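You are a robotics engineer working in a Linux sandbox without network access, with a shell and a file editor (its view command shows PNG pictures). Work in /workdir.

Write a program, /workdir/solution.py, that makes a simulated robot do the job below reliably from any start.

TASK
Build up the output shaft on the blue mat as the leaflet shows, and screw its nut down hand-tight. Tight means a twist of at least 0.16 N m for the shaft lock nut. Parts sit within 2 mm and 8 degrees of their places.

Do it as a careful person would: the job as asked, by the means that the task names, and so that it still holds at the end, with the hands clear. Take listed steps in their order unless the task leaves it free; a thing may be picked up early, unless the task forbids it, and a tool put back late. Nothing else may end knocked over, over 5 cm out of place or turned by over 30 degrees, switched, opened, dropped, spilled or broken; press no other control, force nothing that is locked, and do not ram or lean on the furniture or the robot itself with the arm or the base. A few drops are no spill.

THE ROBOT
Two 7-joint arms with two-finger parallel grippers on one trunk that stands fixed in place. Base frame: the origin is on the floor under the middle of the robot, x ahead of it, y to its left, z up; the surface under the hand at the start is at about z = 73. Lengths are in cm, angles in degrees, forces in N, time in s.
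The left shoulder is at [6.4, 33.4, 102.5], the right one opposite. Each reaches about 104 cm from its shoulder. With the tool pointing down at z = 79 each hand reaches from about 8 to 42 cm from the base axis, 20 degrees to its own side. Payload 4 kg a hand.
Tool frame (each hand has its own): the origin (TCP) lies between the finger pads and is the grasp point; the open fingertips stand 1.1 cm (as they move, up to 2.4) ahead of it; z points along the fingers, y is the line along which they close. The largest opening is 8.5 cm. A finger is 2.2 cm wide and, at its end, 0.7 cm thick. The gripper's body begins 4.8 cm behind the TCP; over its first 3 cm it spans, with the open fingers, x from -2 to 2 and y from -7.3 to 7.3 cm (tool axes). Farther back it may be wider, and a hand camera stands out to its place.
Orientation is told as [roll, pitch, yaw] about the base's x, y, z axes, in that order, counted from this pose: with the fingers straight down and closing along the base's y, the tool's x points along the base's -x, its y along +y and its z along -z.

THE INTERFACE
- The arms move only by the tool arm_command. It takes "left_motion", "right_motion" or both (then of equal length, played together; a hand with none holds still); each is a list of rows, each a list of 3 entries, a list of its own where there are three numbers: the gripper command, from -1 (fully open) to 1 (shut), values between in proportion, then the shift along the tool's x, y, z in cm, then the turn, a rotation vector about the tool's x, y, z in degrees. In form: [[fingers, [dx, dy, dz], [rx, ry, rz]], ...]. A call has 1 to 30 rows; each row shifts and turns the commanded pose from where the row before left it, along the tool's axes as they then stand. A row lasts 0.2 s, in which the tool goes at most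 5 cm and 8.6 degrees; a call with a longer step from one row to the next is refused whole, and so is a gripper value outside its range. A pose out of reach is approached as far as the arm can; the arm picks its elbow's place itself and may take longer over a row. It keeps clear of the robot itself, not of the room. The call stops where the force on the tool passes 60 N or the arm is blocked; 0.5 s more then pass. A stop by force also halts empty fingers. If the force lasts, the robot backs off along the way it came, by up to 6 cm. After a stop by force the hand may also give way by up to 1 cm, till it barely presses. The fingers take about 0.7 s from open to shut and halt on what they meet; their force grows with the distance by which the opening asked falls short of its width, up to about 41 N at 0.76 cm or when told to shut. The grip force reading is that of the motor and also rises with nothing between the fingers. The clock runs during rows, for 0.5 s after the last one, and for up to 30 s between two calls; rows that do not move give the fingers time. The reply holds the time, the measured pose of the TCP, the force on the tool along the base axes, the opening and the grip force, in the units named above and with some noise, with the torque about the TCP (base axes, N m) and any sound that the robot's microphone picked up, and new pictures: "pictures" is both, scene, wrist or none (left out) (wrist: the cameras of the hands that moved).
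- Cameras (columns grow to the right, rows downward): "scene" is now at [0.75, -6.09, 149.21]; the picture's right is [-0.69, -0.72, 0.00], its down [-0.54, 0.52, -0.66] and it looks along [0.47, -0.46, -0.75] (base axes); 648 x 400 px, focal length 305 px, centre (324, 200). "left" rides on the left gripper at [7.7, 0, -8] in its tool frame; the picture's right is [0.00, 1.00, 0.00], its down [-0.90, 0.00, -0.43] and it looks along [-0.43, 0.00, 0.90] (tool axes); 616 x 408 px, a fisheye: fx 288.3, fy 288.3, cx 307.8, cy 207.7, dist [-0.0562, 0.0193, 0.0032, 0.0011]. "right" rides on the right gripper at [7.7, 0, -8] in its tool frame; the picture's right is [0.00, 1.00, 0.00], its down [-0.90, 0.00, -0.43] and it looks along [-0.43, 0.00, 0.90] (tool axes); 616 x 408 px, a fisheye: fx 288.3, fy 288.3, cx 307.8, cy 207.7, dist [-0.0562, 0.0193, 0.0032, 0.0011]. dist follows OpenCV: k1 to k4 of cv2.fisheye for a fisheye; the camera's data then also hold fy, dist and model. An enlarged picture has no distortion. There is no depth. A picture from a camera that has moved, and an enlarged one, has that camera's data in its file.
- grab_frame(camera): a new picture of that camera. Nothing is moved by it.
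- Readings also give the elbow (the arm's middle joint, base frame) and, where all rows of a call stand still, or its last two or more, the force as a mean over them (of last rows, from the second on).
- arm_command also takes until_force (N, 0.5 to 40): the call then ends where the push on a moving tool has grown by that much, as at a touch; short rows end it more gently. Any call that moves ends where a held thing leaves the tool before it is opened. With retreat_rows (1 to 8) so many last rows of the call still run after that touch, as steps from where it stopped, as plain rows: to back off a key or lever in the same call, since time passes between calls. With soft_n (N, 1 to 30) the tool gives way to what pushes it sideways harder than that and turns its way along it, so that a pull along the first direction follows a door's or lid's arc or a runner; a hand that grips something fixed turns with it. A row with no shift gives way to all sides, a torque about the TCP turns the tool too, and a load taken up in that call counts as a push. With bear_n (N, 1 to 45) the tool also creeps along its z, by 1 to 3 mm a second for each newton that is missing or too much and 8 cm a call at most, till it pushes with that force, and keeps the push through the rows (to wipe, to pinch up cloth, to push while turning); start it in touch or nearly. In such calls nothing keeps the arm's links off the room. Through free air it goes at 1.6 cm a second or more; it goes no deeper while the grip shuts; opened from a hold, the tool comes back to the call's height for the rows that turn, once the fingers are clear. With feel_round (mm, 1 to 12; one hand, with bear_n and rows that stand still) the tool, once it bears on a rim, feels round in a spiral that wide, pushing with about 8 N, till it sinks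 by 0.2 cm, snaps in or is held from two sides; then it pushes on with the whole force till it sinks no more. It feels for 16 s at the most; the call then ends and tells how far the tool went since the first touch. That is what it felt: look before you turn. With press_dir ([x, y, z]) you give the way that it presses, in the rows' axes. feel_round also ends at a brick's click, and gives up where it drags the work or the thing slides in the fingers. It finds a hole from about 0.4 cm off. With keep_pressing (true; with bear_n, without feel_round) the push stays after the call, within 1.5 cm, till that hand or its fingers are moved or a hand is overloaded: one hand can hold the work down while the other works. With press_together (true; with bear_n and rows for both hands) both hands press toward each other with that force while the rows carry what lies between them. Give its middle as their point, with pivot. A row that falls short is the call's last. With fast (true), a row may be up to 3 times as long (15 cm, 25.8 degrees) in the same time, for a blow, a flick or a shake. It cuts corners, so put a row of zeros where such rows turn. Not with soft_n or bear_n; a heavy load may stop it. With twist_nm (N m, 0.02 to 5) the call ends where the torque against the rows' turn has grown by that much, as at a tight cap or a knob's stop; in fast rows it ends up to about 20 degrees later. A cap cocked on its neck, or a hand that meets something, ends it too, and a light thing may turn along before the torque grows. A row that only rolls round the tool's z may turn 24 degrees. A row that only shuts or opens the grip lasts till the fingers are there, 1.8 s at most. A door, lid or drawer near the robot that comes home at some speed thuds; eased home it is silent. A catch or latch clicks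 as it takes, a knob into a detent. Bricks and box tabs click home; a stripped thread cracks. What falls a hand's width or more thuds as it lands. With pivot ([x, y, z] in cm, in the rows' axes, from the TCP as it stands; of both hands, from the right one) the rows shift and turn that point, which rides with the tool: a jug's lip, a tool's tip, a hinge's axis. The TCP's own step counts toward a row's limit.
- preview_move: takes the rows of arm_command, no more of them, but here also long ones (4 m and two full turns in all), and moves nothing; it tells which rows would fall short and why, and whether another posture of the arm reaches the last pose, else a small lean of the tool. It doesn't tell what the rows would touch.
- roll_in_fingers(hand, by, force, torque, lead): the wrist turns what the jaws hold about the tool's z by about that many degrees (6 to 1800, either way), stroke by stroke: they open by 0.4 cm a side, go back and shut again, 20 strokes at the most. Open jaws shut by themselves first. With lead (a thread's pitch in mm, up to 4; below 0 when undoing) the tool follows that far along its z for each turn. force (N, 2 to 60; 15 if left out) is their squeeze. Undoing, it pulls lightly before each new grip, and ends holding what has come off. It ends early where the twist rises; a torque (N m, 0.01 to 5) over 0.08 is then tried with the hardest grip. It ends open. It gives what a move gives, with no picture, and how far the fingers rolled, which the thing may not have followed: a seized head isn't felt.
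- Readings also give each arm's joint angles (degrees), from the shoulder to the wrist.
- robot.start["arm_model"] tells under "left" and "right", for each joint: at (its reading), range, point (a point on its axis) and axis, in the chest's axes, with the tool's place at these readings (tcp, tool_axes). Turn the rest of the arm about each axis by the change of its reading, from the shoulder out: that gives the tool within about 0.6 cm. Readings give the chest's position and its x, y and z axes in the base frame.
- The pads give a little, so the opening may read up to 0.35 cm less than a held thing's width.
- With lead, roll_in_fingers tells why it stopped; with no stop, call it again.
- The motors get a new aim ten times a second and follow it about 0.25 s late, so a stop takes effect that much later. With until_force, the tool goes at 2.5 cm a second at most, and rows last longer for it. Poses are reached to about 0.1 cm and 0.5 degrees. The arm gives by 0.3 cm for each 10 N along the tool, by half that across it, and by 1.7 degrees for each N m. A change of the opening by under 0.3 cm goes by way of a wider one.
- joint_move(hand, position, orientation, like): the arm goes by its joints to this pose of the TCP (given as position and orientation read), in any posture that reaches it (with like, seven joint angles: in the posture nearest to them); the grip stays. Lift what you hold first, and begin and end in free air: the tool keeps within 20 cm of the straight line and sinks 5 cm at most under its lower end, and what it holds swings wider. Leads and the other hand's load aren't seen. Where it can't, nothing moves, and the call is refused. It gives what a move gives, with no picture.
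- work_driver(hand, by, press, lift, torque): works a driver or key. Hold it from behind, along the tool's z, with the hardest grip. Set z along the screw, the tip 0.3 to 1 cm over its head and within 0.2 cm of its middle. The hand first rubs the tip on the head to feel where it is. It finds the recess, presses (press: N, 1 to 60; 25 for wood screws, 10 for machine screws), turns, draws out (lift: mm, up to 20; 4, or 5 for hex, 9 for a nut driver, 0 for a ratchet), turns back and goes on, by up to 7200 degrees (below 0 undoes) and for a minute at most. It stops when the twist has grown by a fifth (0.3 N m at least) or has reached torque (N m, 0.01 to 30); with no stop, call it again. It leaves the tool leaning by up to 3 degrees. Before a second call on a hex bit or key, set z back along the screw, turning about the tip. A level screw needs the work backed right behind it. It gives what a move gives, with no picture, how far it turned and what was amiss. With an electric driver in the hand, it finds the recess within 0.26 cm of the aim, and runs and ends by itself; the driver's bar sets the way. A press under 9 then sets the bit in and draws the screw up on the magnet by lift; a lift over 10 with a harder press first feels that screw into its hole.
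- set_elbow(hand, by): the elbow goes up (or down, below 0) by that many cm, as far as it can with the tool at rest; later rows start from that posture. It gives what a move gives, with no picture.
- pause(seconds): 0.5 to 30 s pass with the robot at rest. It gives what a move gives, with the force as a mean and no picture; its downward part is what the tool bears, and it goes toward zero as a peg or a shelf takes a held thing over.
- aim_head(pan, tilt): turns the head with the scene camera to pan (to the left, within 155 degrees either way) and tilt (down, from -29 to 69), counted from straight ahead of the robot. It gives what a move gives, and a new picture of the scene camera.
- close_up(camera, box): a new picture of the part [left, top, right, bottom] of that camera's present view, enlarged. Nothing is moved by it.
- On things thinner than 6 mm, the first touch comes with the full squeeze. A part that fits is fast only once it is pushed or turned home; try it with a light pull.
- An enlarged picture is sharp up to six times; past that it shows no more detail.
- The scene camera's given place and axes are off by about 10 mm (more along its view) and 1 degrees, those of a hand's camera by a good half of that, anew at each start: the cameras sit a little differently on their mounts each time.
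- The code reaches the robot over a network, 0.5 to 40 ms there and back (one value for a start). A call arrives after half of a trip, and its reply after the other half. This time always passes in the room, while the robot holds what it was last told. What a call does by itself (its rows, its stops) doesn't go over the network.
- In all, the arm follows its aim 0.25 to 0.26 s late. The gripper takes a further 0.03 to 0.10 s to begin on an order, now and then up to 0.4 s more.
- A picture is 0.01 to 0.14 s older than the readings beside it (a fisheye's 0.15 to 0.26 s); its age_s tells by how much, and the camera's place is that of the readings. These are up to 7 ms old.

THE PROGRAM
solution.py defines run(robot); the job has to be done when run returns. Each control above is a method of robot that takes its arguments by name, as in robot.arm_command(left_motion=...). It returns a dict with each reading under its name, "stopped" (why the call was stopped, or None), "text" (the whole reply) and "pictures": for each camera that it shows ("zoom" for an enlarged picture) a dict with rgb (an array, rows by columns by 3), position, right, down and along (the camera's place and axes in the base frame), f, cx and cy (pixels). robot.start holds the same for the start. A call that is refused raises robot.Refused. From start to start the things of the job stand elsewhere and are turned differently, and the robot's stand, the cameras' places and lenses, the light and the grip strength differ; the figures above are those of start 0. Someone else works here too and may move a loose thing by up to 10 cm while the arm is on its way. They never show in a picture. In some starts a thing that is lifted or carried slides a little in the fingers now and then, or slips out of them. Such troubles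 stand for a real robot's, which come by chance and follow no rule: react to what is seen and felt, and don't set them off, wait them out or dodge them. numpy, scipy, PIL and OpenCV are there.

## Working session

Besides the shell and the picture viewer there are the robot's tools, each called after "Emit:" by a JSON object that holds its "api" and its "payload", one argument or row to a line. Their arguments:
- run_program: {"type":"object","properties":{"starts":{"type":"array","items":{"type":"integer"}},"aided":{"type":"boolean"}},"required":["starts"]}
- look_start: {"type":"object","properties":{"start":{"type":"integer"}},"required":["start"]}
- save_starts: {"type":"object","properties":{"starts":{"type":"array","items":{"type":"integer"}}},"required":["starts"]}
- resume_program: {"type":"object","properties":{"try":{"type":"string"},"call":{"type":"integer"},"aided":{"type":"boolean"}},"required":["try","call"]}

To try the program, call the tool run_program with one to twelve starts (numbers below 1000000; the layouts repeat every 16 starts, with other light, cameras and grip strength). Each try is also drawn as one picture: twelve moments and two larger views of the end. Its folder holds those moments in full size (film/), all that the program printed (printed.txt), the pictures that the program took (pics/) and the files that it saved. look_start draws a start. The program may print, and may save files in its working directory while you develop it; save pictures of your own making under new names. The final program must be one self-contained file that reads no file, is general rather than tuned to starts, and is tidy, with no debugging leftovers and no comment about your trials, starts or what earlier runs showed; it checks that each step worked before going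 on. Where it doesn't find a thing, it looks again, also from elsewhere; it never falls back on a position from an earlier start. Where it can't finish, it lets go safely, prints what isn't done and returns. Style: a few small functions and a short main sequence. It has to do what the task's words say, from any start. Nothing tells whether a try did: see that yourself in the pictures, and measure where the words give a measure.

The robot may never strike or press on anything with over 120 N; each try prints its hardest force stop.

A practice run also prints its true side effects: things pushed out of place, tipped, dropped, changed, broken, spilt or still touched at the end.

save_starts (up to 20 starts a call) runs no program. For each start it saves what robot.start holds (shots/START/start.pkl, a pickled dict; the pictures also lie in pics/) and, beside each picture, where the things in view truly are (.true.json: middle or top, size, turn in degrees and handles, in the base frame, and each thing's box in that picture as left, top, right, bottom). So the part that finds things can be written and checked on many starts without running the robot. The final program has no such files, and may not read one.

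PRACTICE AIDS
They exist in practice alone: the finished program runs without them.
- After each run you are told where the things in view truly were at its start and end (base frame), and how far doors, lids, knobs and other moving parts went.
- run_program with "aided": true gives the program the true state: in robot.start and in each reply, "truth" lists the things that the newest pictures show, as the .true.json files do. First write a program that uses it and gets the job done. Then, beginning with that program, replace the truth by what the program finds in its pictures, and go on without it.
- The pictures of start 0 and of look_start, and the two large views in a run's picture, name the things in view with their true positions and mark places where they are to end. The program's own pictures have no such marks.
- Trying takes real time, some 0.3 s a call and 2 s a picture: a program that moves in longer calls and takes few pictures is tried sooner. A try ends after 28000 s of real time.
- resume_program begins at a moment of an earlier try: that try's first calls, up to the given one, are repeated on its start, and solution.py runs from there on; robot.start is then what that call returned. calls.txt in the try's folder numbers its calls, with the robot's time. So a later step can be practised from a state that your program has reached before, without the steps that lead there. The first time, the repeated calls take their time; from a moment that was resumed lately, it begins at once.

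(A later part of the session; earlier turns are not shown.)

```bash
cd /workdir && cat src/e_work.py
```

```text
# ---------------------------------------------------------------- taking and laying down

class Load:
    """A part in the fingers."""

    def __init__(self, arm, kind, foot, bias=0.0):
        p, R = arm.measured()
        self.arm, self.kind = arm, kind
        self.offset = R.T @ (foot - p)   # of the middle of its underside, in tool axes
        self.phase = 0.0                 # of its grooves or flats, from the tool's heading
        self.bias = bias                 # how much too high it looks by its size

    def foot(self):
        p, R = self.arm.measured()
        return p + R @ self.offset

    def pose(self, foot, heading):
        R = tool_axes(heading, self.kind.lean)
        return foot - R @ self.offset, R

    def held(self):
        return self.arm.gap == 0 and abs(self.arm.read('finger_gap') - self.kind.width) < 0.5

    def check(self):
        if not self.held():
            raise Trouble(f'the {self.kind.name} is not in the fingers')

    def inspect(self):
        """Looks how the part sits in the fingers now."""
        self.check()
        kind, foot = self.kind, self.foot()
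        patch = Patch(self.arm.close_view(foot + kind.height * UP, 4.2), foot + UP)
        foot, sized, gain = patch.place(kind, foot, 0.9, doubt=0.048)
        leeway = 0.8 if kind is NUT else max(0.35, 1.9 / kind.width)
        if not convincing(kind, gain) or abs(sized[2] - self.bias - foot[2]) > leeway:
            raise Trouble(f'the {kind.name} sits badly in the fingers')
        p, R = self.arm.measured()
        self.offset = R.T @ (foot - p)
        if kind.sixfold:
            self.phase = patch.sixfold(kind, sized)[1] - heading_of(R)

    def lower(self, z, step, force=8):
        return self.arm.line(self.arm.p + (z - self.foot()[2]) * UP, step=step, until_force=force)


def opening(kind):
    return min(kind.width + 1.2, 8.5)


def spline_headings(bench, phase):
    """The tool headings that bring grooves of this phase in the hand into line with the shaft's splines."""
    return bench.heading + 90 - phase + np.arange(0, 360, 60)


def plan_pick(bench, kind):
    """The spot, arm, heading and posture that give the most room for taking such a part to the shaft."""
    options = []
    for arm, spot in ((arm, spot) for arm in bench.arms for spot in bench.spots if spot.kind is kind):
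        at_shaft, phase = shaft_headings(bench, arm, kind, bench.steps[0][1], range(0, 360, 5)), spot.phase
        for heading in phase + np.arange(30, 390, 60) if kind is NUT else range(0, 360, 10):
            p, R = grip_pose(kind, spot.foot, heading)
            posture, room = arm.posture([(bench.raised(p), R), (p, R)])
            eases = [ease for ease, there, _ in at_shaft if kind.sixfold is not GROOVES
                     or abs(wrap(spline_headings(bench, phase - heading) - there)).min() < 3]
            clear = bench.clearance(p, R, opening(kind), spot)
            if room > 3 and clear > 0 and eases:
                effort = (6 * arm.parked + 4 * (not arm.calibrated) + abs(posture - arm.read('joint angles')).max() / 50
                          + 8 * sum(abs(wrap(heading - tried)) < 25 for tried in bench.tried))
                options.append((10 * min(clear, 1.5) + min(room, max(eases), 20) - effort, spot, arm, heading, posture))
    if not options:
        raise Trouble(f'the {kind.name} cannot be reached')
    return max(options, key=lambda option: option[0])[1:]


def hover(bench, arm, spot, heading):
    """Comes close over the part and finds it afresh from there. Returns it, with the heading to grip it in."""
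    kind = spot.kind
    arm.gap = opening(kind)
    for _ in range(3):
        p, R = grip_pose(kind, spot.foot, heading)
        arm.line(p + 4 * UP, R)
        arm.swing(p + 4 * UP, R)
        seen = Spot(arm.close_view(spot.foot + UP, 4.7), at_height(spot.foot, bench.base[2]), 1.5)
        bench.spots[bench.spots.index(spot)] = seen
        if seen.kind is STRAY:
            bench.misfits.append(spot.foot)
            raise Trouble(f'the {kind.name} is no longer where it was')
        if not seen.could_be(kind) or seen.scores[kind] < seen.scores[seen.kind] - 0.4:
            bench.misfits.append(spot.foot)
            seen.scores[kind] = 0
            return seen, heading
        seen.kind = kind
        if kind is NUT:
            heading += wrap(seen.phase + 30 - heading, 60)
        shift, spot = np.linalg.norm(seen.foot - spot.foot), seen
        if bench.clearance(*grip_pose(kind, spot.foot, heading), opening(kind), spot) < -0.2:
            raise Trouble(f'there is no room beside the {kind.name}')
        if shift < 0.6:
            return spot, heading
    raise Trouble(f'the {kind.name} does not keep still')


def approach(bench, kind):
    """Brings a hand over a part that proves from close by to be of this kind."""
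    for _ in range(3):
        if not bench.surveyed or kind not in bench.name_spots():
            survey(bench)
        if kind not in bench.name_spots():
            set_right(bench, *find_stray(bench, kind))
            continue
        spot, arm, heading, posture = plan_pick(bench, kind)
        bench.tried.append(heading)
        calibrate(bench, arm)
        bench.call(arm)
        p, R = grip_pose(kind, spot.foot, heading)
        arm.travel(bench.raised(p), R, posture)
        spot, heading = hover(bench, arm, spot, heading)
        if spot.kind is kind:
            return arm, spot, heading
        arm.line(bench.raised(arm.p))
    raise Trouble(f'the {kind.name} is not found upright')


def grasp(arm, p, R, above):
    """Goes gently down to this pose from so far above it, and shuts the fingers."""
    arm.line(p + above * UP, R)
    if arm.line(p + 0.15 * UP, step=0.5, until_force=6):
        raise Trouble('the fingers met something on their way down')
    arm.swing(p, R)
    arm.grip(0)


def pick(bench, kind):
    """Takes such a part from the mat."""
    arm, spot, heading = approach(bench, kind)
    grasp(arm, *grip_pose(kind, spot.foot, heading), 3)
    bench.spots.remove(spot)
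    bench.load = Load(arm, kind, spot.foot, spot.sized[kind][2] - spot.foot[2])
    bench.load.check()
    arm.line(arm.p + 4 * UP, step=1.5)
    arm.swing(arm.p, arm.R)
    bench.load.inspect()


def rise(bench, arm):
    try:
        arm.line(bench.raised(arm.p))
    except Trouble:
        arm.swing(bench.raised(arm.p), arm.R)


def let_go(bench):
    arm, kind = bench.load.arm, bench.load.kind
    arm.grip(min(kind.width + 1.5, 8.5))
    bench.load = None
    rise(bench, arm)


def free_place(bench, load):
    """The pose in which the held part lies on the mat with the most room round it, and the posture for it."""
    feet = np.array([bench.place(ahead, left) for ahead in np.arange(bench.front + 7.5, 9, 1.5)
                     for left in np.arange(bench.sides[0] + 8, bench.sides[1] - 8, 1.5)])
    spaces = np.minimum(bench.distances(feet) - load.kind.width / 2, 6)
    options = []
    for k in np.argsort(0.01 * np.linalg.norm(feet - load.arm.p, axis=1) - spaces)[:80]:
        for p, R in (load.pose(feet[k], heading) for heading in range(0, 360, 15)):
            clear = bench.clearance(p, R, load.kind.width + 1.5)
            if clear > 0 and spaces[k] > 0.5:
                posture, room = load.arm.posture([(bench.raised(p), R), (p, R)])
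                options += [(spaces[k] + 2 * min(clear, 1) + min(room, 15) / 8, p, R, posture)] * int(room > 4)
        if len(options) > 40:
            break
    if not options:
        raise Trouble(f'there is no free place for the {load.kind.name}')
    return max(options, key=lambda option: option[0])[1:]


def set_down(bench):
    """Lays the held part on the mat."""
    load = bench.load
    p, R, posture = free_place(bench, load)
    load.arm.line(bench.raised(load.arm.p), step=1.5)
    load.arm.travel(bench.raised(p), R, posture)
    load.arm.line(p + 5 * UP, step=3)
    load.lower(bench.base[2] - 2.5, 0.25, force=4)
    let_go(bench)
    bench.surveyed, bench.misfits = False, []


def find_stray(bench, kind):
    """Looks from straight above at what lies on the mat unnamed. Returns the box round the first that may be a part."""
    strays = [spot for spot in bench.spots if spot.kind is STRAY]
    for stray in sorted(strays, key=lambda spot: spot.foot @ toward(bench.heading))[:4]:
        offset = stray.foot - bench.base
        for viewpoint in viewpoints(bench, [(offset @ toward(bench.heading), offset @ toward(bench.heading + 90))]):
            plan = look_down(bench, *viewpoint)
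            for corners in bench.fixtures() + [cylinder(spot.foot, spot.kind.width / 2 + 0.2, spot.kind.height)
                                               for spot in bench.spots if spot.kind is not STRAY]:
                plan.strike_out(corners)
            middle, length, width, heading = plan.box_near(stray.foot, 0.9)
            if np.linalg.norm(middle - stray.foot) < 5 and 2.3 < length < 7:
                bench.spots = [spot for spot in bench.spots
                               if spot.kind is not STRAY or np.linalg.norm(spot.foot - middle) > length / 2 + 1.5]
                return at_height(middle, bench.base[2]), length, width, heading
    bench.at_shaft = True
    raise Trouble(f'the {kind.name} is nowhere on the mat')


def grasp_stray(bench, middle, length, leans, heading, period):
    """Grips a fallen part; best with the first of the leans, and a whole number of periods from the heading."""
    gap, options = min(length + 1.8, 8.5), []
    for arm, lean, turn in product(bench.arms, leans, range(0, 360, 15)):
        R = tool_axes(heading + turn, lean)
        p = middle + 0.25 * UP - R @ (finger_corner(length) * [np.sign(lean), 1, 1])
        posture, room = arm.posture([(bench.raised(p), R), (p, R)])
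        clear = bench.clearance(p, R, gap)
        if room > 3 and clear > -0.3:
            effort = 5 * arm.parked + (lean - leans[0]) * (0.2 if period > 15 else 1) + abs(wrap(turn, period))
            options.append((10 * min(clear, 1) + min(room, 15) - effort, arm, lean, p, R, posture))
    if not options:
        raise Trouble('a fallen part cannot be reached')
    _, arm, lean, p, R, posture = max(options, key=lambda option: option[0])
    bench.call(arm)
    arm.travel(bench.raised(p), R, posture)
    arm.gap = gap
    grasp(arm, p, R, 6.5)
    if arm.read('finger_gap') < 0.6:
        raise Trouble('the fingers missed a fallen part')
    return arm, lean


def tip_over(bench, arm, middle, lean, turn):
    """Lays the held fallen part down in a free place, tipped by as much of this turn as the hand allows."""
    kind = STRAY._replace(width=float(arm.read('finger_gap')), lean=min(lean + turn, 70))
    bench.load = Load(arm, kind, middle + (turn > 0) * UP)
    bench.load.offset -= kind.width / 2 * ((turn > 0) * UP + (turn > 90) * toward(0)) @ tool_axes(0, kind.lean)
    set_down(bench)


def set_right(bench, middle, length, width, heading):
    """Lays a fallen part flat if it stands on edge, takes it off what it leans on, or else turns it over."""
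    oblong = width < 0.85 * length
    if oblong or width < 3.7:
        arm, lean = grasp_stray(bench, middle + 0.5 * oblong * UP, length, (-15, 0, 15), heading, 180 if oblong else 90)
        if arm.read('finger_gap') < CAGE.width - 0.3:
            arm.grip(min(length + 1.8, 8.5))
            rise(bench, arm)
            arm, lean = grasp_stray(bench, middle, length, (-15, 0, 15), heading_of(arm.R) + 90, 180)
        tip_over(bench, arm, middle, lean, 90)
    else:
        alone = bench.distances(middle[None])[0] > length / 2 + 0.7
        arm, lean = grasp_stray(bench, middle, length, (-45, -30) * int(alone) + (0, 20, 40), heading, 15)
        tip_over(bench, arm, middle, lean, 115 if lean < 0 else 0)


# ---------------------------------------------------------------- work at the shaft

def carry(bench, load, seat):
    """Brings the part just over the shaft's end, with its grooves in line with the splines."""
    arm, kind = load.arm, load.kind
    arm.line(bench.raised(arm.p), step=1.5)
    headings = spline_headings(bench, load.phase) if kind.sixfold is GROOVES else range(0, 360, 5)
    options = shaft_headings(bench, arm, kind, seat, headings)
    if not options:
        raise Trouble(f'the {kind.name} cannot be brought to the shaft as it is held')
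    _, heading, posture = max(options, key=lambda o: o[0] - abs(o[2] - arm.read('joint angles')).max() / 30)
    p, R = load.pose(bench.tip + 1.2 * UP, heading)
    bench.at_shaft = True
    arm.travel(bench.raised(p), R, posture)
    arm.line(p + 0.7 * UP)
    arm.swing(p, R)
    load.inspect()
    if kind.sixfold is GROOVES:
        heading += wrap(spline_headings(bench, load.phase)[0] - heading, 60)
    arm.swing(*load.pose(bench.tip + 0.5 * UP, heading))


def slide_down(bench, load, z):
    """Lowers the part along the shaft to its seat. Where it catches, it is eased up and tried a little aside."""
    arm, heading = load.arm, heading_of(load.arm.R)
    for tries in range(14):
        if tries:
            aside = (0.09 + 0.012 * tries) * toward(137.5 * tries)
            turn = 0.4 * tries * (-1) ** tries if load.kind.sixfold else 0
            arm.line(arm.p + 0.6 * UP, step=0.5)
            arm.swing(*load.pose(at_height(bench.base + aside, load.foot()[2]), heading + turn))
        if load.foot()[2] > z + 3:
            if load.lower(z + 2.6, 0.5):
                load.check()
                continue
            arm.swing(*load.pose(at_height(bench.base, z + 2.6), heading_of(arm.R)))
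        load.lower(z - 0.5, 0.2, force=4 if load.kind is NUT else 8)
        load.check()
        if load.foot()[2] < z + 0.15:
            return
        if load.foot()[2] < z + 0.55 and tries > 1:
            break
    raise Trouble(f'the {load.kind.name} seems to stop short of its seat')


def feel_part(bench, kind, seat):
    """Presses on a part that may be loose on the shaft. Returns the arm, and the part's foot if it is there."""
    options = [(ease - 6 * arm.parked, arm, heading, posture) for arm in bench.arms
               for ease, heading, posture in shaft_headings(bench, arm, kind, seat, range(0, 360, 10))]
    if not options:
        raise Trouble('the shaft cannot be reached')
    _, arm, heading, posture = max(options, key=lambda option: option[0])
    gap, R = max(2.3, 2 * min(kind.circles)[0] + 0.15), tool_axes(heading, kind.lean)
    p = bench.tip + 2.5 * UP - R @ finger_corner(gap)
    bench.call(arm)
    arm.travel(bench.raised(p), R, posture)
    arm.gap = gap
    arm.line(p + 0.5 * UP)
    arm.swing(p, R)
    touched = arm.line(p - (SHAFT_HEIGHT + 3.7 - seat - kind.height) * UP, step=0.25, until_force=7)
    p, R = arm.measured()
    foot = at_height(bench.base, (p + R @ finger_corner(gap))[2] - kind.height)
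    arm.line(arm.p + UP)
    return arm, foot if touched and foot[2] > bench.base[2] + seat - 0.4 else None


def retake(bench, kind, seat):
    """Grips the part again if it is on the shaft but not yet in place. Returns whether it is in place."""
    arm, foot = feel_part(bench, kind, seat)
    seated = foot is not None and foot[2] < bench.base[2] + seat + 0.15 and kind is not NUT
    if foot is None or seated:
        bench.at_shaft = False
        arm.line(bench.raised(arm.p))
        return seated
    arm.grip(kind.width + 1.5)
    grasp(arm, *grip_pose(kind, foot, heading_of(arm.R)), kind.height + 0.5)
    bench.load = Load(arm, kind, foot)
    bench.load.check()
    if kind is not NUT:
        if arm.line(arm.p + (bench.tip[2] + 1.2 - foot[2]) * UP, step=0.5, until_force=20):
            raise Trouble(f'the {kind.name} sticks on the shaft')
        bench.at_shaft = False
        set_down(bench)
    return False


def twist(bench, arm):
    """The clockwise twist that the hand puts on the shaft."""
    lever = (arm.read('position') - bench.tip) / 100
    return (arm.read('ft_torque') + np.cross(lever, arm.read('wrist_force')))[2]


def stroke(bench, load, z, start, step):
    """Turns the nut on from this height and heading, bit by bit once it resists. Returns the twist at the end."""
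    def pose(turn):
        return load.pose(at_height(bench.tip, z - LEAD * turn / 360), start - turn)

    arm = load.arm
    if step > BIT and twist(bench, arm) < 0.1:
        arm.follow([pose(turn) for turn in range(step, STROKE + 1, step)], twist_nm=0.15)
    turn = wrap(start - heading_of(arm.R))
    while True:
        if twist(bench, arm) >= TWIST:
            arm.wait(1)
        felt = twist(bench, arm)
        if felt >= TWIST or turn > STROKE - 1:
            return felt
        turn += BIT if felt > 0.1 else min(step, 2)
        arm.follow([pose(turn)])


def screw_down(bench, load, seat):
    """Sets the nut on the thread and turns it, stroke by stroke, until it is tight."""
    if load.foot()[2] > bench.base[2] + THREAD_START + 0.15:
        slide_down(bench, load, bench.base[2] + THREAD_START)
    arm, start, z, felt = load.arm, heading_of(load.arm.R), load.foot()[2], 0
    while (felt := stroke(bench, load, z, start, BIT if felt > 0.15 else 8 if z > seat + 0.2 else 2)) < TWIST:
        z -= LEAD * STROKE / 360
        if z < seat - 0.3:
            raise Trouble('the nut does not become tight')
        arm.grip(opening(NUT) + 0.2)
        arm.follow([load.pose(at_height(bench.tip, z), start - turn) for turn in range(STROKE, -1, -8)])
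        arm.swing(arm.p, arm.R)
        arm.grip(0)
        load.check()
    if z > seat + 0.3:
        raise Trouble('the nut binds before it is down')
    print(f'The nut is down and holds against {felt:.2f} N m.')


# ---------------------------------------------------------------- the job

def install(bench):
    """Puts the next part in its place."""
    kind, seat = bench.steps[0]
    if not (bench.at_shaft and retake(bench, kind, seat)):
        if bench.load is None:
            pick(bench, kind)
            carry(bench, bench.load, seat)
        if kind is NUT:
            screw_down(bench, bench.load, bench.base[2] + seat)
        else:
            slide_down(bench, bench.load, bench.base[2] + seat)
        let_go(bench)
    bench.steps, bench.at_shaft, bench.tried, bench.misfits = bench.steps[1:], False, [], []


def recover(bench):
    """Empties the hands and raises them, after a step has gone wrong."""
    load = bench.load
    if load and load.held() and not (bench.at_shaft and load.foot()[2] < bench.tip[2]):
        bench.at_shaft = False
        set_down(bench)
    for arm in bench.arms:
        if bench.base is not None and arm.p[2] < bench.base[2] + TRANSIT - 3:
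            if arm.gap == 0:
                arm.grip(opening(load.kind) if load else min(arm.read('finger_gap') + 2, 8.5))
            rise(bench, arm)
    bench.load, bench.surveyed = None, False


def persist(bench, step):
    """Does the step, starting it afresh whenever it goes wrong. Returns whether it worked."""
    for attempt in range(ATTEMPTS):
        try:
            if attempt:
                recover(bench)
            step(bench)
            return True
        except (Trouble, bench.robot.Refused) as trouble:
            print(trouble)
    return False


def stand_clear(bench):
    recover(bench)
    bench.call(None)


def run(robot):
    bench = Bench(robot)
    going = persist(bench, find_bench)
    while going and bench.steps:
        going = persist(bench, install)
    persist(bench, stand_clear)
    if bench.steps:
        print('Not done:', ', '.join(kind.name for kind, _ in bench.steps))
    else:
        print('The shaft is built up.')
```

```bash
cd /workdir && cat src/a_base.py src/a_parts.py src/a_zgeo.py src/b_vis.py
```

```text
"""Builds up the output shaft: finds the parts, threads them on in the leaflet's order and screws the nut down."""
from itertools import product
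from typing import NamedTuple

import cv2
import numpy as np
from scipy.optimize import least_squares, linear_sum_assignment
from scipy.spatial.transform import Rotation

UP = np.array([0.0, 0.0, 1.0])
TABLE = 73.0          # rough height of the mat, measured afresh by touch
SHAFT_HEIGHT = 22.6   # from the mat to the shaft's end
TRANSIT = 33.0        # above the mat: clears the shaft and the leaflet
LEAN = 55.0           # lets a held ring run down the shaft with the hand beside it
LEAD = 0.15           # of the nut's thread
STROKE = 120          # degrees that the nut is turned between two grips
BIT = 0.5             # degrees that it is turned at a time once it resists
TWIST = 0.35          # N m, safely more than hand-tight asks for
ATTEMPTS = 8          # at any one step
CAMERA = np.array([7.7, 0.0, -8.0])
JOINT_LIMITS = np.array([175, 126, 175, 145, 175, 117, 175.0])
UPPER_ARM, FOREARM, HAND = 42.07, 31.43, 30.95


class Trouble(Exception):
    """A step did not work."""


# ---------------------------------------------------------------- the parts

class Kind(NamedTuple):
    """A part: its size, the circles that show from above as (radius, height, strength), and its top's warmth."""
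    name: str
    width: float
    height: float
    circles: tuple
    warmth: float = 0.0
    teeth: int = 0
    sixfold: tuple = ()        # two radii between which its edge steps six times round
    grip: tuple = (0.0, 0.12)  # how far ahead of its middle and over its underside the fingers' corner goes
    lean: float = LEAN


def flat(height, *edges):
    return tuple((radius, height, strength) for radius, strength in edges)


SPLINE, GROOVES = ((0.82, 0.4), (0.92, -0.2), (1.04, 0.6)), (1.04, 0.82)
CONE = Kind('bearing cone', 4.3, 1.7, flat(1.7, (1.06, 0.7), (1.24, 0.6)) + flat(1.55, (1.42, 0.9), (1.86, 1.2)))
BRONZE = Kind('bronze thrust ring', 4.0, 0.8, flat(0.8, (1.08, 1.2), (1.96, 1.2)), 0.4)
CAGE = Kind('needle cage', 2.7, 2.2, flat(2.2, (1.03, 1.2), (1.32, 1.1)), 0.45)
RED = Kind('red-marked gear', 6.0, 2.2, flat(2.2, (1.4, 1.2), (1.73, 1.0)) + flat(1.4, (1.9, 0), (2.53, 0.9)), 0.65, 36)
BRASS = Kind('brass synchro ring', 4.9, 0.8, flat(0.8, (1.82, 1.2), (2.2, 0.9)), 0.6)
HUB = Kind('dark synchro hub', 4.2, 1.6, flat(1.6, *SPLINE, (1.98, 0.7)), 0.15, sixfold=GROOVES)
SLEEVE = Kind('shift sleeve', 5.8, 1.6, flat(1.6, (2.24, 1.3), (2.82, 1.3)))
BLUE = Kind('blue-marked gear', 5.5, 2.2, flat(2.2, (1.38, 1.3), (1.84, 1.3), (2.3, 1.0)), -0.8, 32, grip=(0.0, 0.87))
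BLACK = Kind('black distance ring', 3.6, 0.8, flat(0.8, (1.06, 1.1), (1.78, 1.1)))
GREEN = Kind('green-marked gear', 5.1, 1.4, flat(1.4, *SPLINE, (1.3, 1.3), (2.12, 0.8)), -0.1, 30, GROOVES)
COLLAR = Kind('bright distance collar', 2.7, 1.1, flat(1.1, (1.06, 1.1), (1.32, 1.1)))
YELLOW = Kind('yellow-marked gear', 4.6, 1.4, flat(1.4, *SPLINE, (1.3, 1.0), (1.88, 0.9)), 1.0, 27, GROOVES)
WHITE = Kind('white-marked gear', 4.1, 1.4, flat(1.4, *SPLINE, (1.31, 0.5), (1.62, 0.3)), 0.0, 24, GROOVES)
NUT = Kind('lock nut', 3.0, 1.3, flat(1.3, (1.6, 0.3), (0.88, 0.9), (1.48, 0.6)), 0.15,
           sixfold=(1.47, 1.65), grip=(-0.45, 0.2), lean=30)
STRAY = Kind('fallen part', 3.5, 3.0, ())
SHAFT_END = Kind('end of the shaft', 1.6, 0.0, flat(0.0, (0.675, 1.0)) + flat(-0.28, (0.79, 0.6)))

# The leaflet's steps: each part, and how high above the mat its underside comes to rest.
STEPS = [(CONE, 4.0), (BRONZE, 5.7), (CAGE, 6.5), (RED, 6.5), (BRASS, 7.9), (HUB, 8.7), (SLEEVE, 8.7), (CAGE, 10.3),
         (BRASS, 10.3), (BLUE, 10.3), (BLACK, 12.5), (GREEN, 13.3), (COLLAR, 14.7), (YELLOW, 15.8), (WHITE, 17.2),
         (CONE, 18.6), (BRONZE, 20.3), (NUT, 21.2)]
THREAD_START = 22.15  # where the nut's underside rests before it is turned
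KINDS = list(dict.fromkeys(kind for kind, _ in STEPS))


# ---------------------------------------------------------------- geometry

def toward(heading):
    return np.array([np.cos(np.radians(heading)), np.sin(np.radians(heading)), 0.0])


def at_height(point, z):
    return np.array([point[0], point[1], z])


def wrap(angle, period=360.0):
    return (angle + period / 2) % period - period / 2


def tool_axes(heading, lean):
    """The fingers lean toward the heading, with the camera on top."""
    return Rotation.from_euler('ZY', [heading, -lean], degrees=True).as_matrix() @ np.diag([1.0, -1.0, -1.0])


def heading_of(R):
    return np.degrees(np.arctan2(R[0, 1], -R[1, 1]))


def finger_corner(gap):
    """The lowest point between the leaning fingers at this opening, in tool axes."""
    return np.array([-1.1, 0.0, np.sqrt(5.75 ** 2 - (gap / 2 - 0.55) ** 2) - 3.3])


def grip_pose(kind, foot, heading):
    """The tool's pose that holds a part with the middle of its underside at the foot."""
    R = tool_axes(heading, kind.lean)
    return foot + kind.grip[0] * toward(heading) + kind.grip[1] * UP - R @ finger_corner(kind.width), R


def hand_spheres(p, R, gap):
    """Centres and radii of spheres that enclose the fingers, the gripper, its camera and the wrist."""
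    spheres = [(8.2, 0, -9.1, 1.9), (-4.2, 0, -9.3, 1.5), (-4.2, 0, -11, 1.5), (0, 0, -11, 4), (0, 0, -16, 4.2),
               (0, 0, -21, 4.5), (0, 0, -26, 5), (0, 0, -31, 7.5)]
    for side in (-1, 1):
        spheres += [(0, side * (gap / 2 + 0.35), finger_corner(gap)[2] - 1, 1), (0, side * (gap / 2 + 0.8), -1.2, 1.3),
                    (0, side * (gap / 2 + 1.3), -4, 1.9), (0, 4 * side, -7.5, 2.1), (5.5, 3 * side, -15.5, 2.2)]
    spheres = np.array(spheres)
    return p + spheres[:, :3] @ R.T, spheres[:, 3]


# ---------------------------------------------------------------- pictures

class View:
    """A picture with its camera, corrected by how that camera sits on its mount."""

    def __init__(self, picture, mount=np.zeros(6)):
        self.data, self.rgb = picture, picture['rgb']
        axes = np.array([picture['right'], picture['down'], picture['along']]).T
        self.eye = picture['position'] + axes @ mount[:3]
        self.axes = axes @ Rotation.from_rotvec(mount[3:], degrees=True).as_matrix()

    def pixels(self, points):
        x, y, z = np.moveaxis((points - self.eye) @ self.axes, -1, 0)
        if self.data.get('model') == 'fisheye':
            r = np.hypot(x, y) + 1e-9
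            angle = np.arctan2(r, z)
            scale = angle * np.polyval([*self.data['dist'][::-1], 1], angle ** 2) / r
        else:
            scale = 1 / np.maximum(z, 1e-3)
        f = self.data['f']
        return np.stack([self.data['cx'] + f * x * scale, self.data['cy'] + self.data.get('fy', f) * y * scale], -1)

    def shows(self, point, half):
        pixels = self.pixels(point + half * np.array([toward(h) for h in range(0, 360, 45)]))
        return ((pixels > 0) & (pixels < self.rgb.shape[1::-1])).all()

    def plan(self, centre, half, cell):
        """The level plane through the centre as seen from above, and the place of each of its cells."""
        shifts = grid(half, cell)
        points = centre + np.dstack([shifts.real, shifts.imag, np.zeros(shifts.shape)])
        uv = (self.pixels(points) - 0.5).astype(np.float32)
        return cv2.remap(self.rgb, uv[..., 0], uv[..., 1], cv2.INTER_LINEAR).astype(np.float32), points

    def cells(self, points, centre, half, cell):
        """The columns and rows at which the points show in such a plan."""
        points = self.eye + (points - self.eye) * (centre[2] - self.eye[2]) / (points[..., 2:] - self.eye[2])
        return np.rint((points - centre)[..., :2] / cell).astype(np.int32) + round(half / cell)


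def grid(half, cell):
    steps = np.arange(-round(half / cell), round(half / cell) + 1) * cell
    return steps[None] + 1j * steps[:, None]


def disc(diameter):
    return cv2.getStructuringElement(cv2.MORPH_ELLIPSE, (int(diameter) | 1,) * 2)


def outlines(mask):
    return cv2.findContours(mask.astype(np.uint8), cv2.RETR_EXTERNAL, cv2.CHAIN_APPROX_NONE)[0]


def filled(outline, shape):
    return cv2.drawContours(np.zeros(shape[:2], np.uint8), [outline], 0, 1, -1)


def box_round(outline, points):
    """Middle, length, width and the heading of the short sides of the smallest box round an outline."""
    (x, y), (length, width), angle = cv2.minAreaRect(points[outline[:, 0, 1], outline[:, 0, 0], :2].astype(np.float32))
    if length > width:
        angle += 90
    away = np.degrees(np.arctan2(y, x))
    return np.array([x, y, points[0, 0, 2]]), max(length, width), min(length, width), away + wrap(angle - away, 180)


def find_plate(view):
    """The shaft's yellow base plate with blue all round it: its middle and the heading away from the robot."""
    image, points = view.plan(np.array([40.0, 0.0, TABLE + 1]), 100, 0.25)
    red, green, blue = np.moveaxis(image + 8, 2, 0)
    yellow = (blue < 0.7 * green) & (green < 1.05 * red) & (green > 0.6 * red)
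    mat = (blue > 1.25 * red) & (blue > 1.05 * green)
    for outline in outlines(cv2.morphologyEx(yellow.astype(np.uint8), cv2.MORPH_CLOSE, disc(9))):
        middle, length, width, heading = box_round(outline, points)
        if 10.3 < length < 13.3 and 7.8 < width < 10.3:
            inside = filled(cv2.convexHull(outline), image.shape)
            around = cv2.dilate(inside, disc(21)) > cv2.dilate(inside, disc(5))
            if inside.sum() * 0.25 ** 2 > 0.88 * length * width and mat[around].mean() > 0.6:
                return middle, heading
    return None


class MatPlan:
    """The blue mat from above: its area, and which cells of it are covered by things."""
    HALF, CELL = 60, 0.15

    def __init__(self, view, centre):
        self.view, self.centre = view, centre
        image, self.points = view.plan(centre, self.HALF, self.CELL)
        red, green, blue = np.moveaxis(np.log(cv2.GaussianBlur(image, (0, 0), 1) + 5), 2, 0)
        near = (np.linalg.norm(self.points - centre, axis=2) < 25) & (blue - red > 0.2)
        if near.sum() * self.CELL ** 2 < 200:
            raise Trouble('the blue mat is not in view')
        mat = ((blue - red > 0.5 * np.median((blue - red)[near])) & (blue > np.median(blue[near]) - 0.55)
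               & (blue - green > 0.4 * np.median((blue - green)[near]))).astype(np.uint8)
        mat = cv2.morphologyEx(mat, cv2.MORPH_OPEN, disc(0.7 / self.CELL))
        pieces = [o for o in outlines(mat)
                  if cv2.contourArea(o) * self.CELL ** 2 > 30 and (filled(o, mat.shape) & near).any()]
        if not pieces:
            raise Trouble('the blue mat is not in view')
        self.area = cv2.erode(filled(cv2.convexHull(np.vstack(pieces)), mat.shape), disc(0.6 / self.CELL))
        covered = cv2.drawContours(np.zeros_like(mat), outlines(self.area > mat), -1, 1, -1)
        self.covered = cv2.morphologyEx(covered, cv2.MORPH_OPEN, disc(1.1 / self.CELL))

    def box_near(self, point, least):
        """The box round the nearest covered patch, without what is narrower than the least width."""
        wide = cv2.morphologyEx(self.covered, cv2.MORPH_OPEN, disc(least / self.CELL))
        return min((box_round(outline, self.points) for outline in outlines(wide)),
                   key=lambda box: np.linalg.norm(box[0] - point), default=(point, 0, 0, 0))

    def plate(self):
        """The middle and heading of the base plate."""
        middle, length, width, heading = self.box_near(self.centre, 4)
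        if not (10.5 < length < 13.5 and 7.8 < width < 10.5):
            raise Trouble('the base plate is not in view')
        return middle, heading

    def leaflet(self, heading):
        """The middle of the leaflet's foot, its half width, and the heading in which it leans back."""
        outline = max(outlines(self.covered), key=cv2.contourArea)
        rim = self.points[outline[:, 0, 1], outline[:, 0, 0]] - self.centre
        _, h, back = max(((abs(rim @ toward(h) - back) < 0.3).sum(), h, back)
                         for h in heading + np.arange(-15, 16) for back in np.arange(6, 22, 0.2))
        across = rim[abs(rim @ toward(h) - back) < 0.5] @ toward(h + 90)
        if len(across) == 0 or np.ptp(across) < 30:
            raise Trouble('the foot of the leaflet is not in view')
        aside = (across.min() + across.max()) / 2
        return self.centre + back * toward(h) + aside * toward(h + 90), np.ptp(across) / 2, h

    def strike_out(self, corners):
        """Takes a known convex thing out of the covered cells."""
        cells = self.view.cells(np.array(corners), self.centre, self.HALF, self.CELL)
        cv2.fillConvexPoly(self.covered, cv2.convexHull(cells), 0)

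    def biggest(self):
        """The middle of the widest patch that is still covered, or None."""
        depth = cv2.distanceTransform(self.covered, cv2.DIST_L2, 5) * self.CELL
        return self.points[np.unravel_index(depth.argmax(), depth.shape)] if depth.max() > 0.65 else None


def cylinder(foot, radius, height):
    return [foot + radius * toward(h) + z * UP for h in range(0, 360, 20) for z in (0, height)]


def fit_mount(sightings, tip, doubt):
    """The camera's correction and the shaft's end that agree best with (picture, pixel) sightings, and the misses."""
    def misses(x):
        views = [View(picture, x[:6]) for picture, _ in sightings]
        return np.array([(v.pixels(x[6:]) - pixel) * ((x[6:] - v.eye) @ v.axes[:, 2]) / v.data['f']
                         for v, (_, pixel) in zip(views, sightings)])

    def errors(x):
        return np.r_[misses(x).ravel() / 0.03, x[:6] / 0.6, (x[6:] - tip) / doubt]

    x = least_squares(errors, np.r_[np.zeros(6), tip], loss='soft_l1', f_scale=2).x
    return x[:6], x[6:], np.linalg.norm(misses(x), axis=1)


def edge_field(image, cell):
    """Edge strength, evened out locally, with twice the edge's direction as its phase."""
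    smooth = cv2.GaussianBlur(np.sqrt(image), (0, 0), 0.025 / cell)
    slope = (np.gradient(smooth, axis=1) + 1j * np.gradient(smooth, axis=0)) / cell
    power = (abs(slope) ** 2).sum(2)
    return (slope ** 2).sum(2) / (0.5 * power + cv2.GaussianBlur(power, (0, 0), 0.12 / cell) + 8)


class Patch:
    """A close view of one spot, in which round parts are matched by their circles."""
    HALF, CELL = 5.0, 0.025
    ROUND, FINE = (np.exp(2j * np.pi * np.arange(count) / count) for count in (72, 144))

    def __init__(self, view, centre):
        self.view, self.centre = view, centre
        self.image, _ = view.plan(centre, self.HALF, self.CELL)
        self.edges, self.grey = edge_field(self.image, self.CELL), np.sqrt(self.image).mean(2)

    def circle(self, field, feet, radius, height, ring=ROUND):
        middles = feet + height * UP - self.view.eye
        scales = (self.centre[2] - self.view.eye[2]) / middles[..., 2:] / self.CELL
        cells = (self.view.eye - self.centre + self.HALF)[:2] / self.CELL + 0.5 + middles[..., :2] * scales
        columns, rows = (np.clip((cells[..., [k]] + radius * scales * along).astype(np.int32), 0, len(field) - 1)
                         for k, along in enumerate((ring.real, ring.imag)))
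        return field[rows, columns]

    def rim_edges(self, feet, radius, height):
        return (self.circle(self.edges, feet, radius, height) * self.ROUND ** -2).real

    def toothed(self, kind, feet):
        """How clearly the gear's number of teeth shows round its rim: about 1 where it is this gear."""
        grey = self.circle(self.grey, feet, kind.width / 2 - 0.26, kind.circles[-1][1], self.FINE)
        return abs(grey @ self.FINE ** kind.teeth) / len(self.FINE) / (0.55 * grey.std(-1) + 0.03)

    def gain(self, kind, feet):
        """How much of the edges is explained by such a part with the middle of its underside at each of the feet."""
        return sum((strength * (2 * self.rim_edges(feet, radius, height).mean(-1) - strength)
                    for radius, height, strength in kind.circles if strength),
                   2 * self.toothed(kind, feet) - 1 if kind.teeth else 0)

    def place(self, kind, guess, reach, doubt=0.012):
        """The best fit within reach of the guess: its foot on the guess's level, its foot by its size, its gain."""
        share = 0.0
        for half, step, span, pitch in ((reach, 0.08, doubt, 0.012), (0.08, 0.016, 0.012, 0.003)):
            shifts = grid(half, step).ravel()
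            shifts = shifts[abs(shifts) <= half]
            feet = guess + np.c_[shifts.real, shifts.imag, np.zeros(len(shifts))]
            shares = share + grid(span, pitch)[0].real
            sized = feet + shares[:, None, None] * (feet + kind.height * UP - self.view.eye)
            gains = self.gain(kind, sized)
            k, j = np.unravel_index(gains.argmax(), gains.shape)
            guess, share = feet[j], shares[k]
        return guess, sized[k, j], gains[k, j]

    def warmth(self, kind, foot):
        """How much more red than blue the part's top is, with the mat taken as the measure of the light."""
        (inner, _, _), (outer, height, _) = kind.circles[-2:]
        top = np.median(self.circle(self.image, foot, (inner + outer) / 2, height), 0) + 5
        around = self.image[::8, ::8].reshape(-1, 3) + 5
        warmths = np.log(around[:, 0] / around[:, 2])
        return np.log(top[0] / top[2]) - np.percentile(warmths, 25) - 0.55

    def sixfold(self, kind, foot):
        """How strongly the edge steps six times round, and the heading of a spline groove or of a flat of the nut."""
        inner, outer = (self.rim_edges(foot, radius, kind.height) for radius in kind.sixfold)
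        wave = ((inner - outer) * self.ROUND ** 6).mean()
        return abs(wave), np.degrees(np.angle(wave)) / 6


def convincing(kind, gain):
    return gain > 0.3 * sum((strength ** 2 for _, _, strength in kind.circles), kind.teeth > 0)


class Spot:
    """Something that lies on the mat, with how well and where each kind of part would fit it."""

    def __init__(self, view, guess, reach):
        self.patch = Patch(view, guess + UP)
        self.feet, self.sized, self.scores = {STRAY: guess}, {}, {}
        for kind in KINDS:
            self.feet[kind], self.sized[kind], gain = self.patch.place(kind, guess, reach)
            self.scores[kind] = gain - 1.5 * (self.patch.warmth(kind, self.sized[kind]) - kind.warmth) ** 2
            if kind.sixfold is GROOVES:
                self.scores[kind] -= 8 * max(0, 0.45 - self.patch.sixfold(kind, self.sized[kind])[0])
        best = max(KINDS, key=self.scores.get)
        self.kind = best if self.could_be(best) else STRAY

    @property
    def foot(self):
        return self.feet[self.kind]

    @property
    def phase(self):
        return self.patch.sixfold(self.kind, self.sized[self.kind])[1] if self.kind.sixfold else 0

    def could_be(self, kind):
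        return convincing(kind, self.scores[kind])
```

```bash
cd /workdir && cat src/c_arm.py src/z_dev.py src/zz_six.py; ls; ls -d */ ; ls tries 2>/dev/null | tail -30
```

```text
# ---------------------------------------------------------------- arms

class Arm:
    SWIVELS = np.radians(np.arange(-70, 71, 10.0))[:, None]

    def __init__(self, robot, side):
        self.robot, self.side = robot, side
        self.sign = 1 if side == 'right' else -1
        self.shoulder = np.array(robot.start['chest position']) + [6.0, -33.0 * self.sign, 0.0]
        self.reply = robot.start
        self.p, self.R = self.measured()
        self.gap = 8.5
        self.parked = False
        self.mount = np.zeros(6)   # correction of the camera's place and axes
        self.calibrated = False
        self.last_frame = None

    def read(self, name):
        return np.array(self.reply[f'{self.side}_{name}'])

    def measured(self):
        R = Rotation.from_euler('xyz', self.read('orientation'), degrees=True).as_matrix()
        return self.read('position'), R @ np.diag([-1.0, 1.0, -1.0])

    def postures(self, p, R):
        """Joint angles and elbow places for a range of elbow swivels, or None out of reach."""
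        wrist = p - HAND * R[:, 2]
        span = np.linalg.norm(wrist - self.shoulder)
        if not 24 < span < UPPER_ARM + FOREARM - 1:
            return None
        line = (wrist - self.shoulder) / span
        high = (UP - line * line[2]) / np.hypot(line[0], line[1])
        along = (UPPER_ARM ** 2 - FOREARM ** 2 + span ** 2) / (2 * span)
        out = np.cos(self.SWIVELS) * high + np.sin(self.SWIVELS) * np.cross(line, high)
        elbow = self.shoulder + along * line + np.sqrt(UPPER_ARM ** 2 - along ** 2) * out
        upper, fore = (elbow - self.shoulder) / UPPER_ARM, (wrist - elbow) / FOREARM
        hinge = np.cross(out, line)
        first = Rotation.from_matrix(np.stack([np.cross(hinge, upper), hinge, upper], -1))
        second = Rotation.from_matrix(np.stack([np.cross(hinge, fore), hinge, fore], -1))
        last = second.inv() * Rotation.from_matrix(R @ np.diag([-1.0, -1.0, 1.0]))
        q = np.c_[first.as_euler('ZYZ'), np.arccos((upper * fore).sum(1)), last.as_euler('ZYZ')]
        s = self.sign
        return np.degrees(q) * [s, 1, -s, 1, -s, 1, -s], elbow

    def posture(self, poses):
        """The joint angles at the first pose from which all the poses are easiest, and that ease in degrees."""
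        found = [self.postures(p, R) for p, R in poses]
        if any(f is None for f in found):
            return None, -99
        q, elbow = (np.array(part) for part in zip(*found))
        room = np.min([(JOINT_LIMITS - abs(q)).min(2), q[..., 3] - 12, q[..., 5] - 10, 2 * (elbow[..., 2] - 108)], 0)
        room = np.minimum(room.min(0), 30) - 99 * (abs(np.diff(q, axis=0))[..., 4:] > 150).any((0, 2))
        best = np.argmax(room - 3 * abs(self.SWIVELS[:, 0]))
        return q[0, best], room[best]

    def follow(self, poses, **guards):
        """Goes through the poses, a row for each. Returns whether a guard stopped it; any other stop is trouble."""
        grip, rows = float(np.clip(1 - 2 * self.gap / 8.5, -1, 1)), []
        for (last_p, last_R), (p, R) in zip([(self.p, self.R)] + poses, poses):
            spin = Rotation.from_matrix(last_R.T @ R).as_rotvec(degrees=True)
            rows.append([grip, (last_R.T @ (p - last_p)).round(5).tolist(), spin.round(5).tolist()])
        for k in range(0, len(rows), 30):
            self.reply = self.robot.arm_command(**{f'{self.side}_motion': rows[k:k + 30]}, **guards)
            self.p, self.R = poses[:k + 30][-1]
            if stopped := bool(self.reply['stopped']):
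                break
        if stopped or np.linalg.norm(self.measured()[0] - self.p) > 1:
            self.p, self.R = self.measured()
            if not (stopped and guards):
                raise Trouble(f"the {self.side} arm fell short of its aim ({self.reply['stopped'] or 'out of reach'})")
        return stopped

    def line(self, p, R=None, step=4.5, **guards):
        spin = Rotation.from_matrix(self.R.T @ (self.R if R is None else R)).as_rotvec()
        count = int(max(1, np.ceil(np.linalg.norm(p - self.p) / step), np.ceil(np.linalg.norm(spin) / 0.14)))
        return self.follow([(self.p + (p - self.p) * share, self.R @ Rotation.from_rotvec(spin * share).as_matrix())
                            for share in np.arange(1, count + 1) / count], **guards)

    def swing(self, p, R, like=None):
        """A move by the joints; over a short way it trims the pose more finely than rows do."""
        like = self.read('joint angles') if like is None else like
        angles = Rotation.from_matrix(R @ np.diag([-1.0, 1.0, -1.0])).as_euler('xyz', degrees=True)
        self.reply = self.robot.joint_move(hand=self.side, position=p.tolist(), orientation=angles.tolist(),
                                           like=like.tolist())
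        self.p, self.R = self.measured() if self.reply['stopped'] else (p, R)
        if self.reply['stopped']:
            raise Trouble(f"the {self.side} arm fell short of its aim ({self.reply['stopped']})")

    def easy_place(self, near, reach):
        """The place at this reach from the shoulder on the way to a point, and its heading."""
        heading = np.degrees(np.arctan2(*(near - self.shoulder)[1::-1]))
        return at_height(self.shoulder + reach * toward(heading), TABLE + TRANSIT + 4), heading

    def travel(self, p, R, like=None):
        """A long move through free air, if need be by way of easy poses in between."""
        like = self.posture([(p, R)])[0] if like is None else like
        self.parked = False
        for draw_in, reach in product((False, True), (0, 55, 45)):
            try:
                if reach:
                    place, heading = self.easy_place((p + self.p) / 2, reach)
                    via = place + (55 - reach) / 2 * UP, tool_axes(heading, 20)
                    self.swing(*via, self.posture([via])[0])
                elif draw_in:
                    self.line(self.easy_place(self.p, 46)[0], tool_axes(heading_of(self.R), 0))
                return self.swing(p, R, like)
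            except self.robot.Refused:
                continue
        raise Trouble(f'the {self.side} arm finds no way to its aim')

    def park(self):
        if not self.parked:
            self.travel(np.array([40, -55 * self.sign, TABLE + 42]), tool_axes(-30 * self.sign, 0))
            self.parked = True

    def grip(self, gap):
        if gap != self.gap:
            self.gap = gap
            self.follow([(self.p, self.R)] * 2)

    def wait(self, seconds=0.5):
        self.reply = self.robot.pause(seconds=seconds)

    def view(self):
        self.wait()
        picture = self.robot.grab_frame(camera=self.side)['pictures'][self.side]
        self.last_frame = picture, *self.measured()
        return View(picture, self.mount)

    def close_view(self, point, half):
        """An enlarged view that reaches about so far round the point."""
        if self.last_frame is None:
            self.view()
        (picture, then_p, then_R), (p, R) = self.last_frame, self.measured()
        frame, point = View(picture, self.mount), then_p + then_R @ R.T @ (point - p)
        size = np.clip(picture['f'] * half / np.linalg.norm(point - frame.eye), 51, 150)
        middle = np.clip(frame.pixels(point), size, np.array(frame.rgb.shape[1::-1]) - size)
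        reply = self.robot.close_up(camera=self.side, box=np.r_[middle - size, middle + size].tolist())
        return View(reply['pictures']['zoom'], self.mount)




# ======================= development instrumentation
import time as _time, traceback as _tb
np.set_printoptions(suppress=True, precision=2, linewidth=220)
_S = {'load': None, 'truth': None}
class _Spy:
    def __init__(s, r): s._r = r; s.start = r.start; s.Refused = r.Refused; s.n = 0
    def __getattr__(s, name):
        f = getattr(s._r, name)
        def g(**kw):
            try: r = f(**kw)
            except s.Refused as e: print('  REFUSED', name, str(e)[:80]); raise
            s.n += 1
            if r.get('truth') is not None and r.get('pictures'): _S['truth'] = r['truth']
            side = kw.get('hand') or ('left' if 'left_motion' in kw else 'right' if 'right_motion' in kw else None)
            if side and f'{side}_position' in r:
                o = {k: v for k, v in kw.items() if k in ('until_force', 'bear_n', 'twist_nm')}
                extra = [l for l in r['text'].split('\n') if ': [' not in l and not l.startswith(('t:', 'left_', 'right_')) and l.strip()]
                print('   #%d %.1f %s %s p %s F %s T %s gap %s q %s %s %s' % (s.n, r['t'], name[:5] + side[0], o or '', r[side + '_position'], r[side + '_wrist_force'], r[side + '_ft_torque'],
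                      r[side + '_finger_gap'], np.round(r[side + '_joint angles']).astype(int).tolist(), (r['stopped'] or '')[:110], [e for e in extra if e != r['stopped']] or ''))
            return r
        return g
def _near(foot, d=3):
    return [(t['name'], t['centre'], t['yaw'], t['tilt']) for t in _S['truth'] or [] if np.linalg.norm(np.array(t['centre']) - foot) < d]
def _after(owner, name, fn):
    f = owner[name] if isinstance(owner, dict) else getattr(owner, name)
    def g(*a, **k):
        r = f(*a, **k); fn(r, *a, **k); return r
    if isinstance(owner, dict): owner[name] = g
    else: setattr(owner, name, g)
_G = globals(); _plan = plan_pick
_after(_G, 'find_bench', lambda r, b: _S.update(b=b) or print('BENCH', b.base, b.heading, b.leaflet, b.sides))
_after(_G, 'survey', lambda r, b: print('SURVEY', len(b.name_spots()), 'of', len(b.steps), *['\n     %s %s %.2f' % (s.kind.name, s.foot, s.scores.get(s.kind, max(s.scores.values()))) for s in b.spots]))
_after(_G, 'find_stray', lambda r, *a: print('STRAY', r, _near(r[0], 5)))
_after(_G, 'free_place', lambda r, *a: print('FREE', r[0], heading_of(r[1]), r[2]))
_after(_G, 'feel_part', lambda r, b, k, s: print('FEEL', k.name, s, r[1] is not None and r[1] - b.base))
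_after(_G, 'fit_mount', lambda r, *a: print('  FIT', r))
_after(_G, 'feel_shaft', lambda r, *a: print('  FELT', r))
_after(_G, 'plan_pick', lambda r, b, k: print('PICK', k.name, r[0].foot, r[1].side, r[2], r[3].round(), 'clear %.1f' % b.clearance(*grip_pose(k, r[0].foot, r[2]), opening(k), r[0])))
_after(_G, 'hover', lambda r, b, a, s, h: print('  HOVER', r[0].foot, 'shift', r[0].foot - s.foot, sorted([(round(float(v), 2), k.name[:8]) for k, v in r[0].scores.items()])[-2:], _near(r[0].foot)))
_after(_G, 'stroke', lambda r, b, l, z, *a: print('  STROKE', r >= TWIST, 'z %.2f' % (z - b.base[2]), 'twist %.2f' % twist(b, l.arm), 'foot', l.foot() - b.base))
_after(Load, 'lower', lambda r, l, *a, **k: 'b' in _S and print('  LOWERED', l.foot() - _S['b'].base))
_insp = Load.inspect; _place = Patch.place
def _pl(s, *a, **k):
    _S['place'] = _place(s, *a, **k)
    if a[0] is SHAFT_END: print('  END', _S['place'])
    return _S['place']
Patch.place = _pl
def _inspect(l):
    f0 = l.foot(); l.check()
    try: _insp(l)
    finally: print('  INSPECT', l.foot(), 'shift', l.foot() - f0, 'phase %.1f' % wrap(l.phase + heading_of(l.arm.R), 60), 'gain %.2f dz %.2f' % (_S['place'][2] / (sum(c[2] ** 2 for c in l.kind.circles) + (l.kind.teeth > 0)), _S['place'][1][2] - l.bias - f0[2]), 'mid z %.2f' % (l.foot()[2] + l.kind.height / 2), _near(l.foot()))
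Load.inspect = _inspect
_install = install; _find = find_bench; _RESUME = None
def install(b):
    if not b.tried and not b.at_shaft:
        print('STATE', b.robot.n, repr(dict(done=18 - len(b.steps), base=b.base.tolist(), heading=float(b.heading), leaflet=[b.leaflet[0].tolist(), float(b.leaflet[1]), float(b.leaflet[2])], sides=[float(x) for x in b.sides], front=float(b.front),
          arms=[[a.mount.tolist(), a.calibrated, a.parked, a.gap] for a in b.arms])))
    _install(b)
def find_bench(b):
    if not _RESUME: return _find(b)
    s = _RESUME; _S['b'] = b; b.steps = STEPS[s['done']:]; b.base = np.array(s['base']); b.heading = s['heading']; b.leaflet = (np.array(s['leaflet'][0]), *s['leaflet'][1:]); b.sides = s['sides']; b.front = s['front']
    for a, (m, c, p, g) in zip(b.arms, s['arms']):
        a.mount, a.calibrated, a.gap = np.array(m), c, float(a.read('finger_gap')); a.parked = bool(np.linalg.norm(a.p - [40, -55 * a.sign, 115]) < 2)
_run = run
def run(robot):
    try: _run(_Spy(robot))
    except Exception: print(_tb.format_exc())
    print('\n' * 1600)
_RESUME = {'done': 6, 'base': [48.4375, -49.91250228881836, 73.0], 'heading': -45.0, 'leaflet': [[53.25703709047268, -66.79707596998782, 73.5], 21.58762595714252, -46.0], 'sides': [-35.744248867939305, 35.95637874437663], 'front': -19.091882013077463, 'arms': [[[0.0, 0.0, 0.0, 0.0, 0.0, 0.0], False, False, 8.5], [[0.0, 0.0, 0.0, 0.0, 0.0, 0.0], False, True, 8.5]]}
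ATTEMPTS = 1
_persist = persist
def persist(b, step):
    return len(b.steps) > 18 - _RESUME['done'] - _MORE and _persist(b, step)
_MORE = 1
__pycache__
body.py
brief.sh
build.sh
crop.py
ds.py
dv.py
ed.py
exp1.py
final.py
final_v1.py
kin.py
lib0.py
m.png
mont.py
pics
res.py
runs
shots
show.sh
solution.py
src
src_old
start0
t_ba.py
t_cls.py
t_e.py
t_end.py
t_end2.py
t_end3.py
t_fp.py
t_fp2.py
t_h.py
t_hov.py
t_ik.py
t_ik2.py
t_m.py
t_nut.py
t_o.py
t_parts.py
t_plate.py
t_prof.py
t_sc.py
t_seg.py
t_sur.py
t_sur2.py
t_t.py
t_tip.py
v
__pycache__/
pics/
runs/
shots/
src/
src_old/
start0/
v/
```

```bash
cd /workdir && ls runs | tail -30; ls runs/040_start50012 runs/042_start50012; cat runs/040_start50012/printed.txt | head -40; sed -n '395,470p' runs/040_start50012/calls.txt | cut -c1-200
```

```text
036_start17
036_start18
036_start19
037_start20
037_start22
037_start23
037_start24
037_start25
037_start26
037_start27
037_start28
038_start10
039_start10008
039_start11018
039_start12011
039_start13005
039_start14014
039_start15007
039_start4096
039_start5009
039_start6018
039_start7011
039_start8005
039_start9015
040_start20004
040_start30006
040_start40009
040_start50012
041_start50012
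042_start50012
runs/040_start50012:
calls.txt
film
film.png
pics
printed.txt
solution.py

runs/042_start50012:
calls.txt
film
film.png
pics
printed.txt
solution.py
the right arm fell short of its aim (stopped in row 10 (right hand): the held thing left the tool; the commanded pose is now the measured one)
the right arm fell short of its aim (stopped in row 12 (right hand): the held thing left the tool; the commanded pose is now the measured one)
the red-marked gear seems to stop short of its seat
the shift sleeve cannot be reached
the shift sleeve cannot be reached
the shift sleeve cannot be reached
the shift sleeve cannot be reached
the shift sleeve cannot be reached
the shift sleeve cannot be reached
the shift sleeve cannot be reached
the shift sleeve cannot be reached
Not done: shift sleeve, needle cage, brass synchro ring, blue-marked gear, black distance ring, green-marked gear, bright distance collar, yellow-marked gear, white-marked gear, bearing cone, bronze thrust ring, lock nut
395 584.5 s arm_command
396 586.3 s joint_move
397 587.2 s arm_command
398 588.0 s joint_move
399 588.0 s close_up
400 588.9 s joint_move
401 595.2 s arm_command
402 596.0 s joint_move
403 599.9 s arm_command
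404 601.0 s arm_command
405 603.5 s arm_command
406 616.1 s joint_move
407 618.6 s arm_command
408 619.4 s joint_move
409 619.4 s close_up
410 620.4 s arm_command
411 622.2 s arm_command
412 622.9 s joint_move
413 624.2 s arm_command
414 625.5 s arm_command
415 626.3 s joint_move
416 626.4 s close_up
417 630.5 s arm_command
418 634.2 s joint_move
419 635.1 s arm_command
420 635.9 s joint_move
421 635.9 s close_up
422 636.9 s joint_move
423 642.7 s arm_command
424 643.5 s joint_move
425 647.4 s arm_command
426 648.6 s arm_command
427 651.1 s arm_command
428 654.8 s joint_move
429 656.5 s arm_command
430 657.3 s joint_move
431 657.3 s close_up
432 658.5 s arm_command
433 660.2 s arm_command
434 661.0 s joint_move
435 663.1 s arm_command
436 664.2 s arm_command
437 665.0 s joint_move
438 665.0 s close_up
439 669.2 s arm_command
440 671.8 s joint_move
441 672.7 s arm_command
442 673.5 s joint_move
443 673.5 s close_up
444 674.5 s joint_move
445 679.8 s arm_command
446 680.6 s joint_move
447 684.4 s arm_command
448 685.5 s arm_command
449 687.1 s arm_command
450 695.4 s joint_move
451 696.7 s arm_command
452 697.8 s pause
453 697.8 s grab_frame
454 697.9 s close_up
455 698.7 s close_up
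456 699.5 s close_up
457 700.3 s close_up
458 701.0 s close_up
459 701.8 s close_up
460 702.5 s close_up
461 703.2 s close_up
462 703.9 s close_up
463 704.8 s close_up
464 705.5 s close_up
465 706.2 s close_up
466 707.6 s close_up
467 714.0 s joint_move
468 715.0 s pause
469 715.0 s grab_frame
470 715.1 s close_up
```

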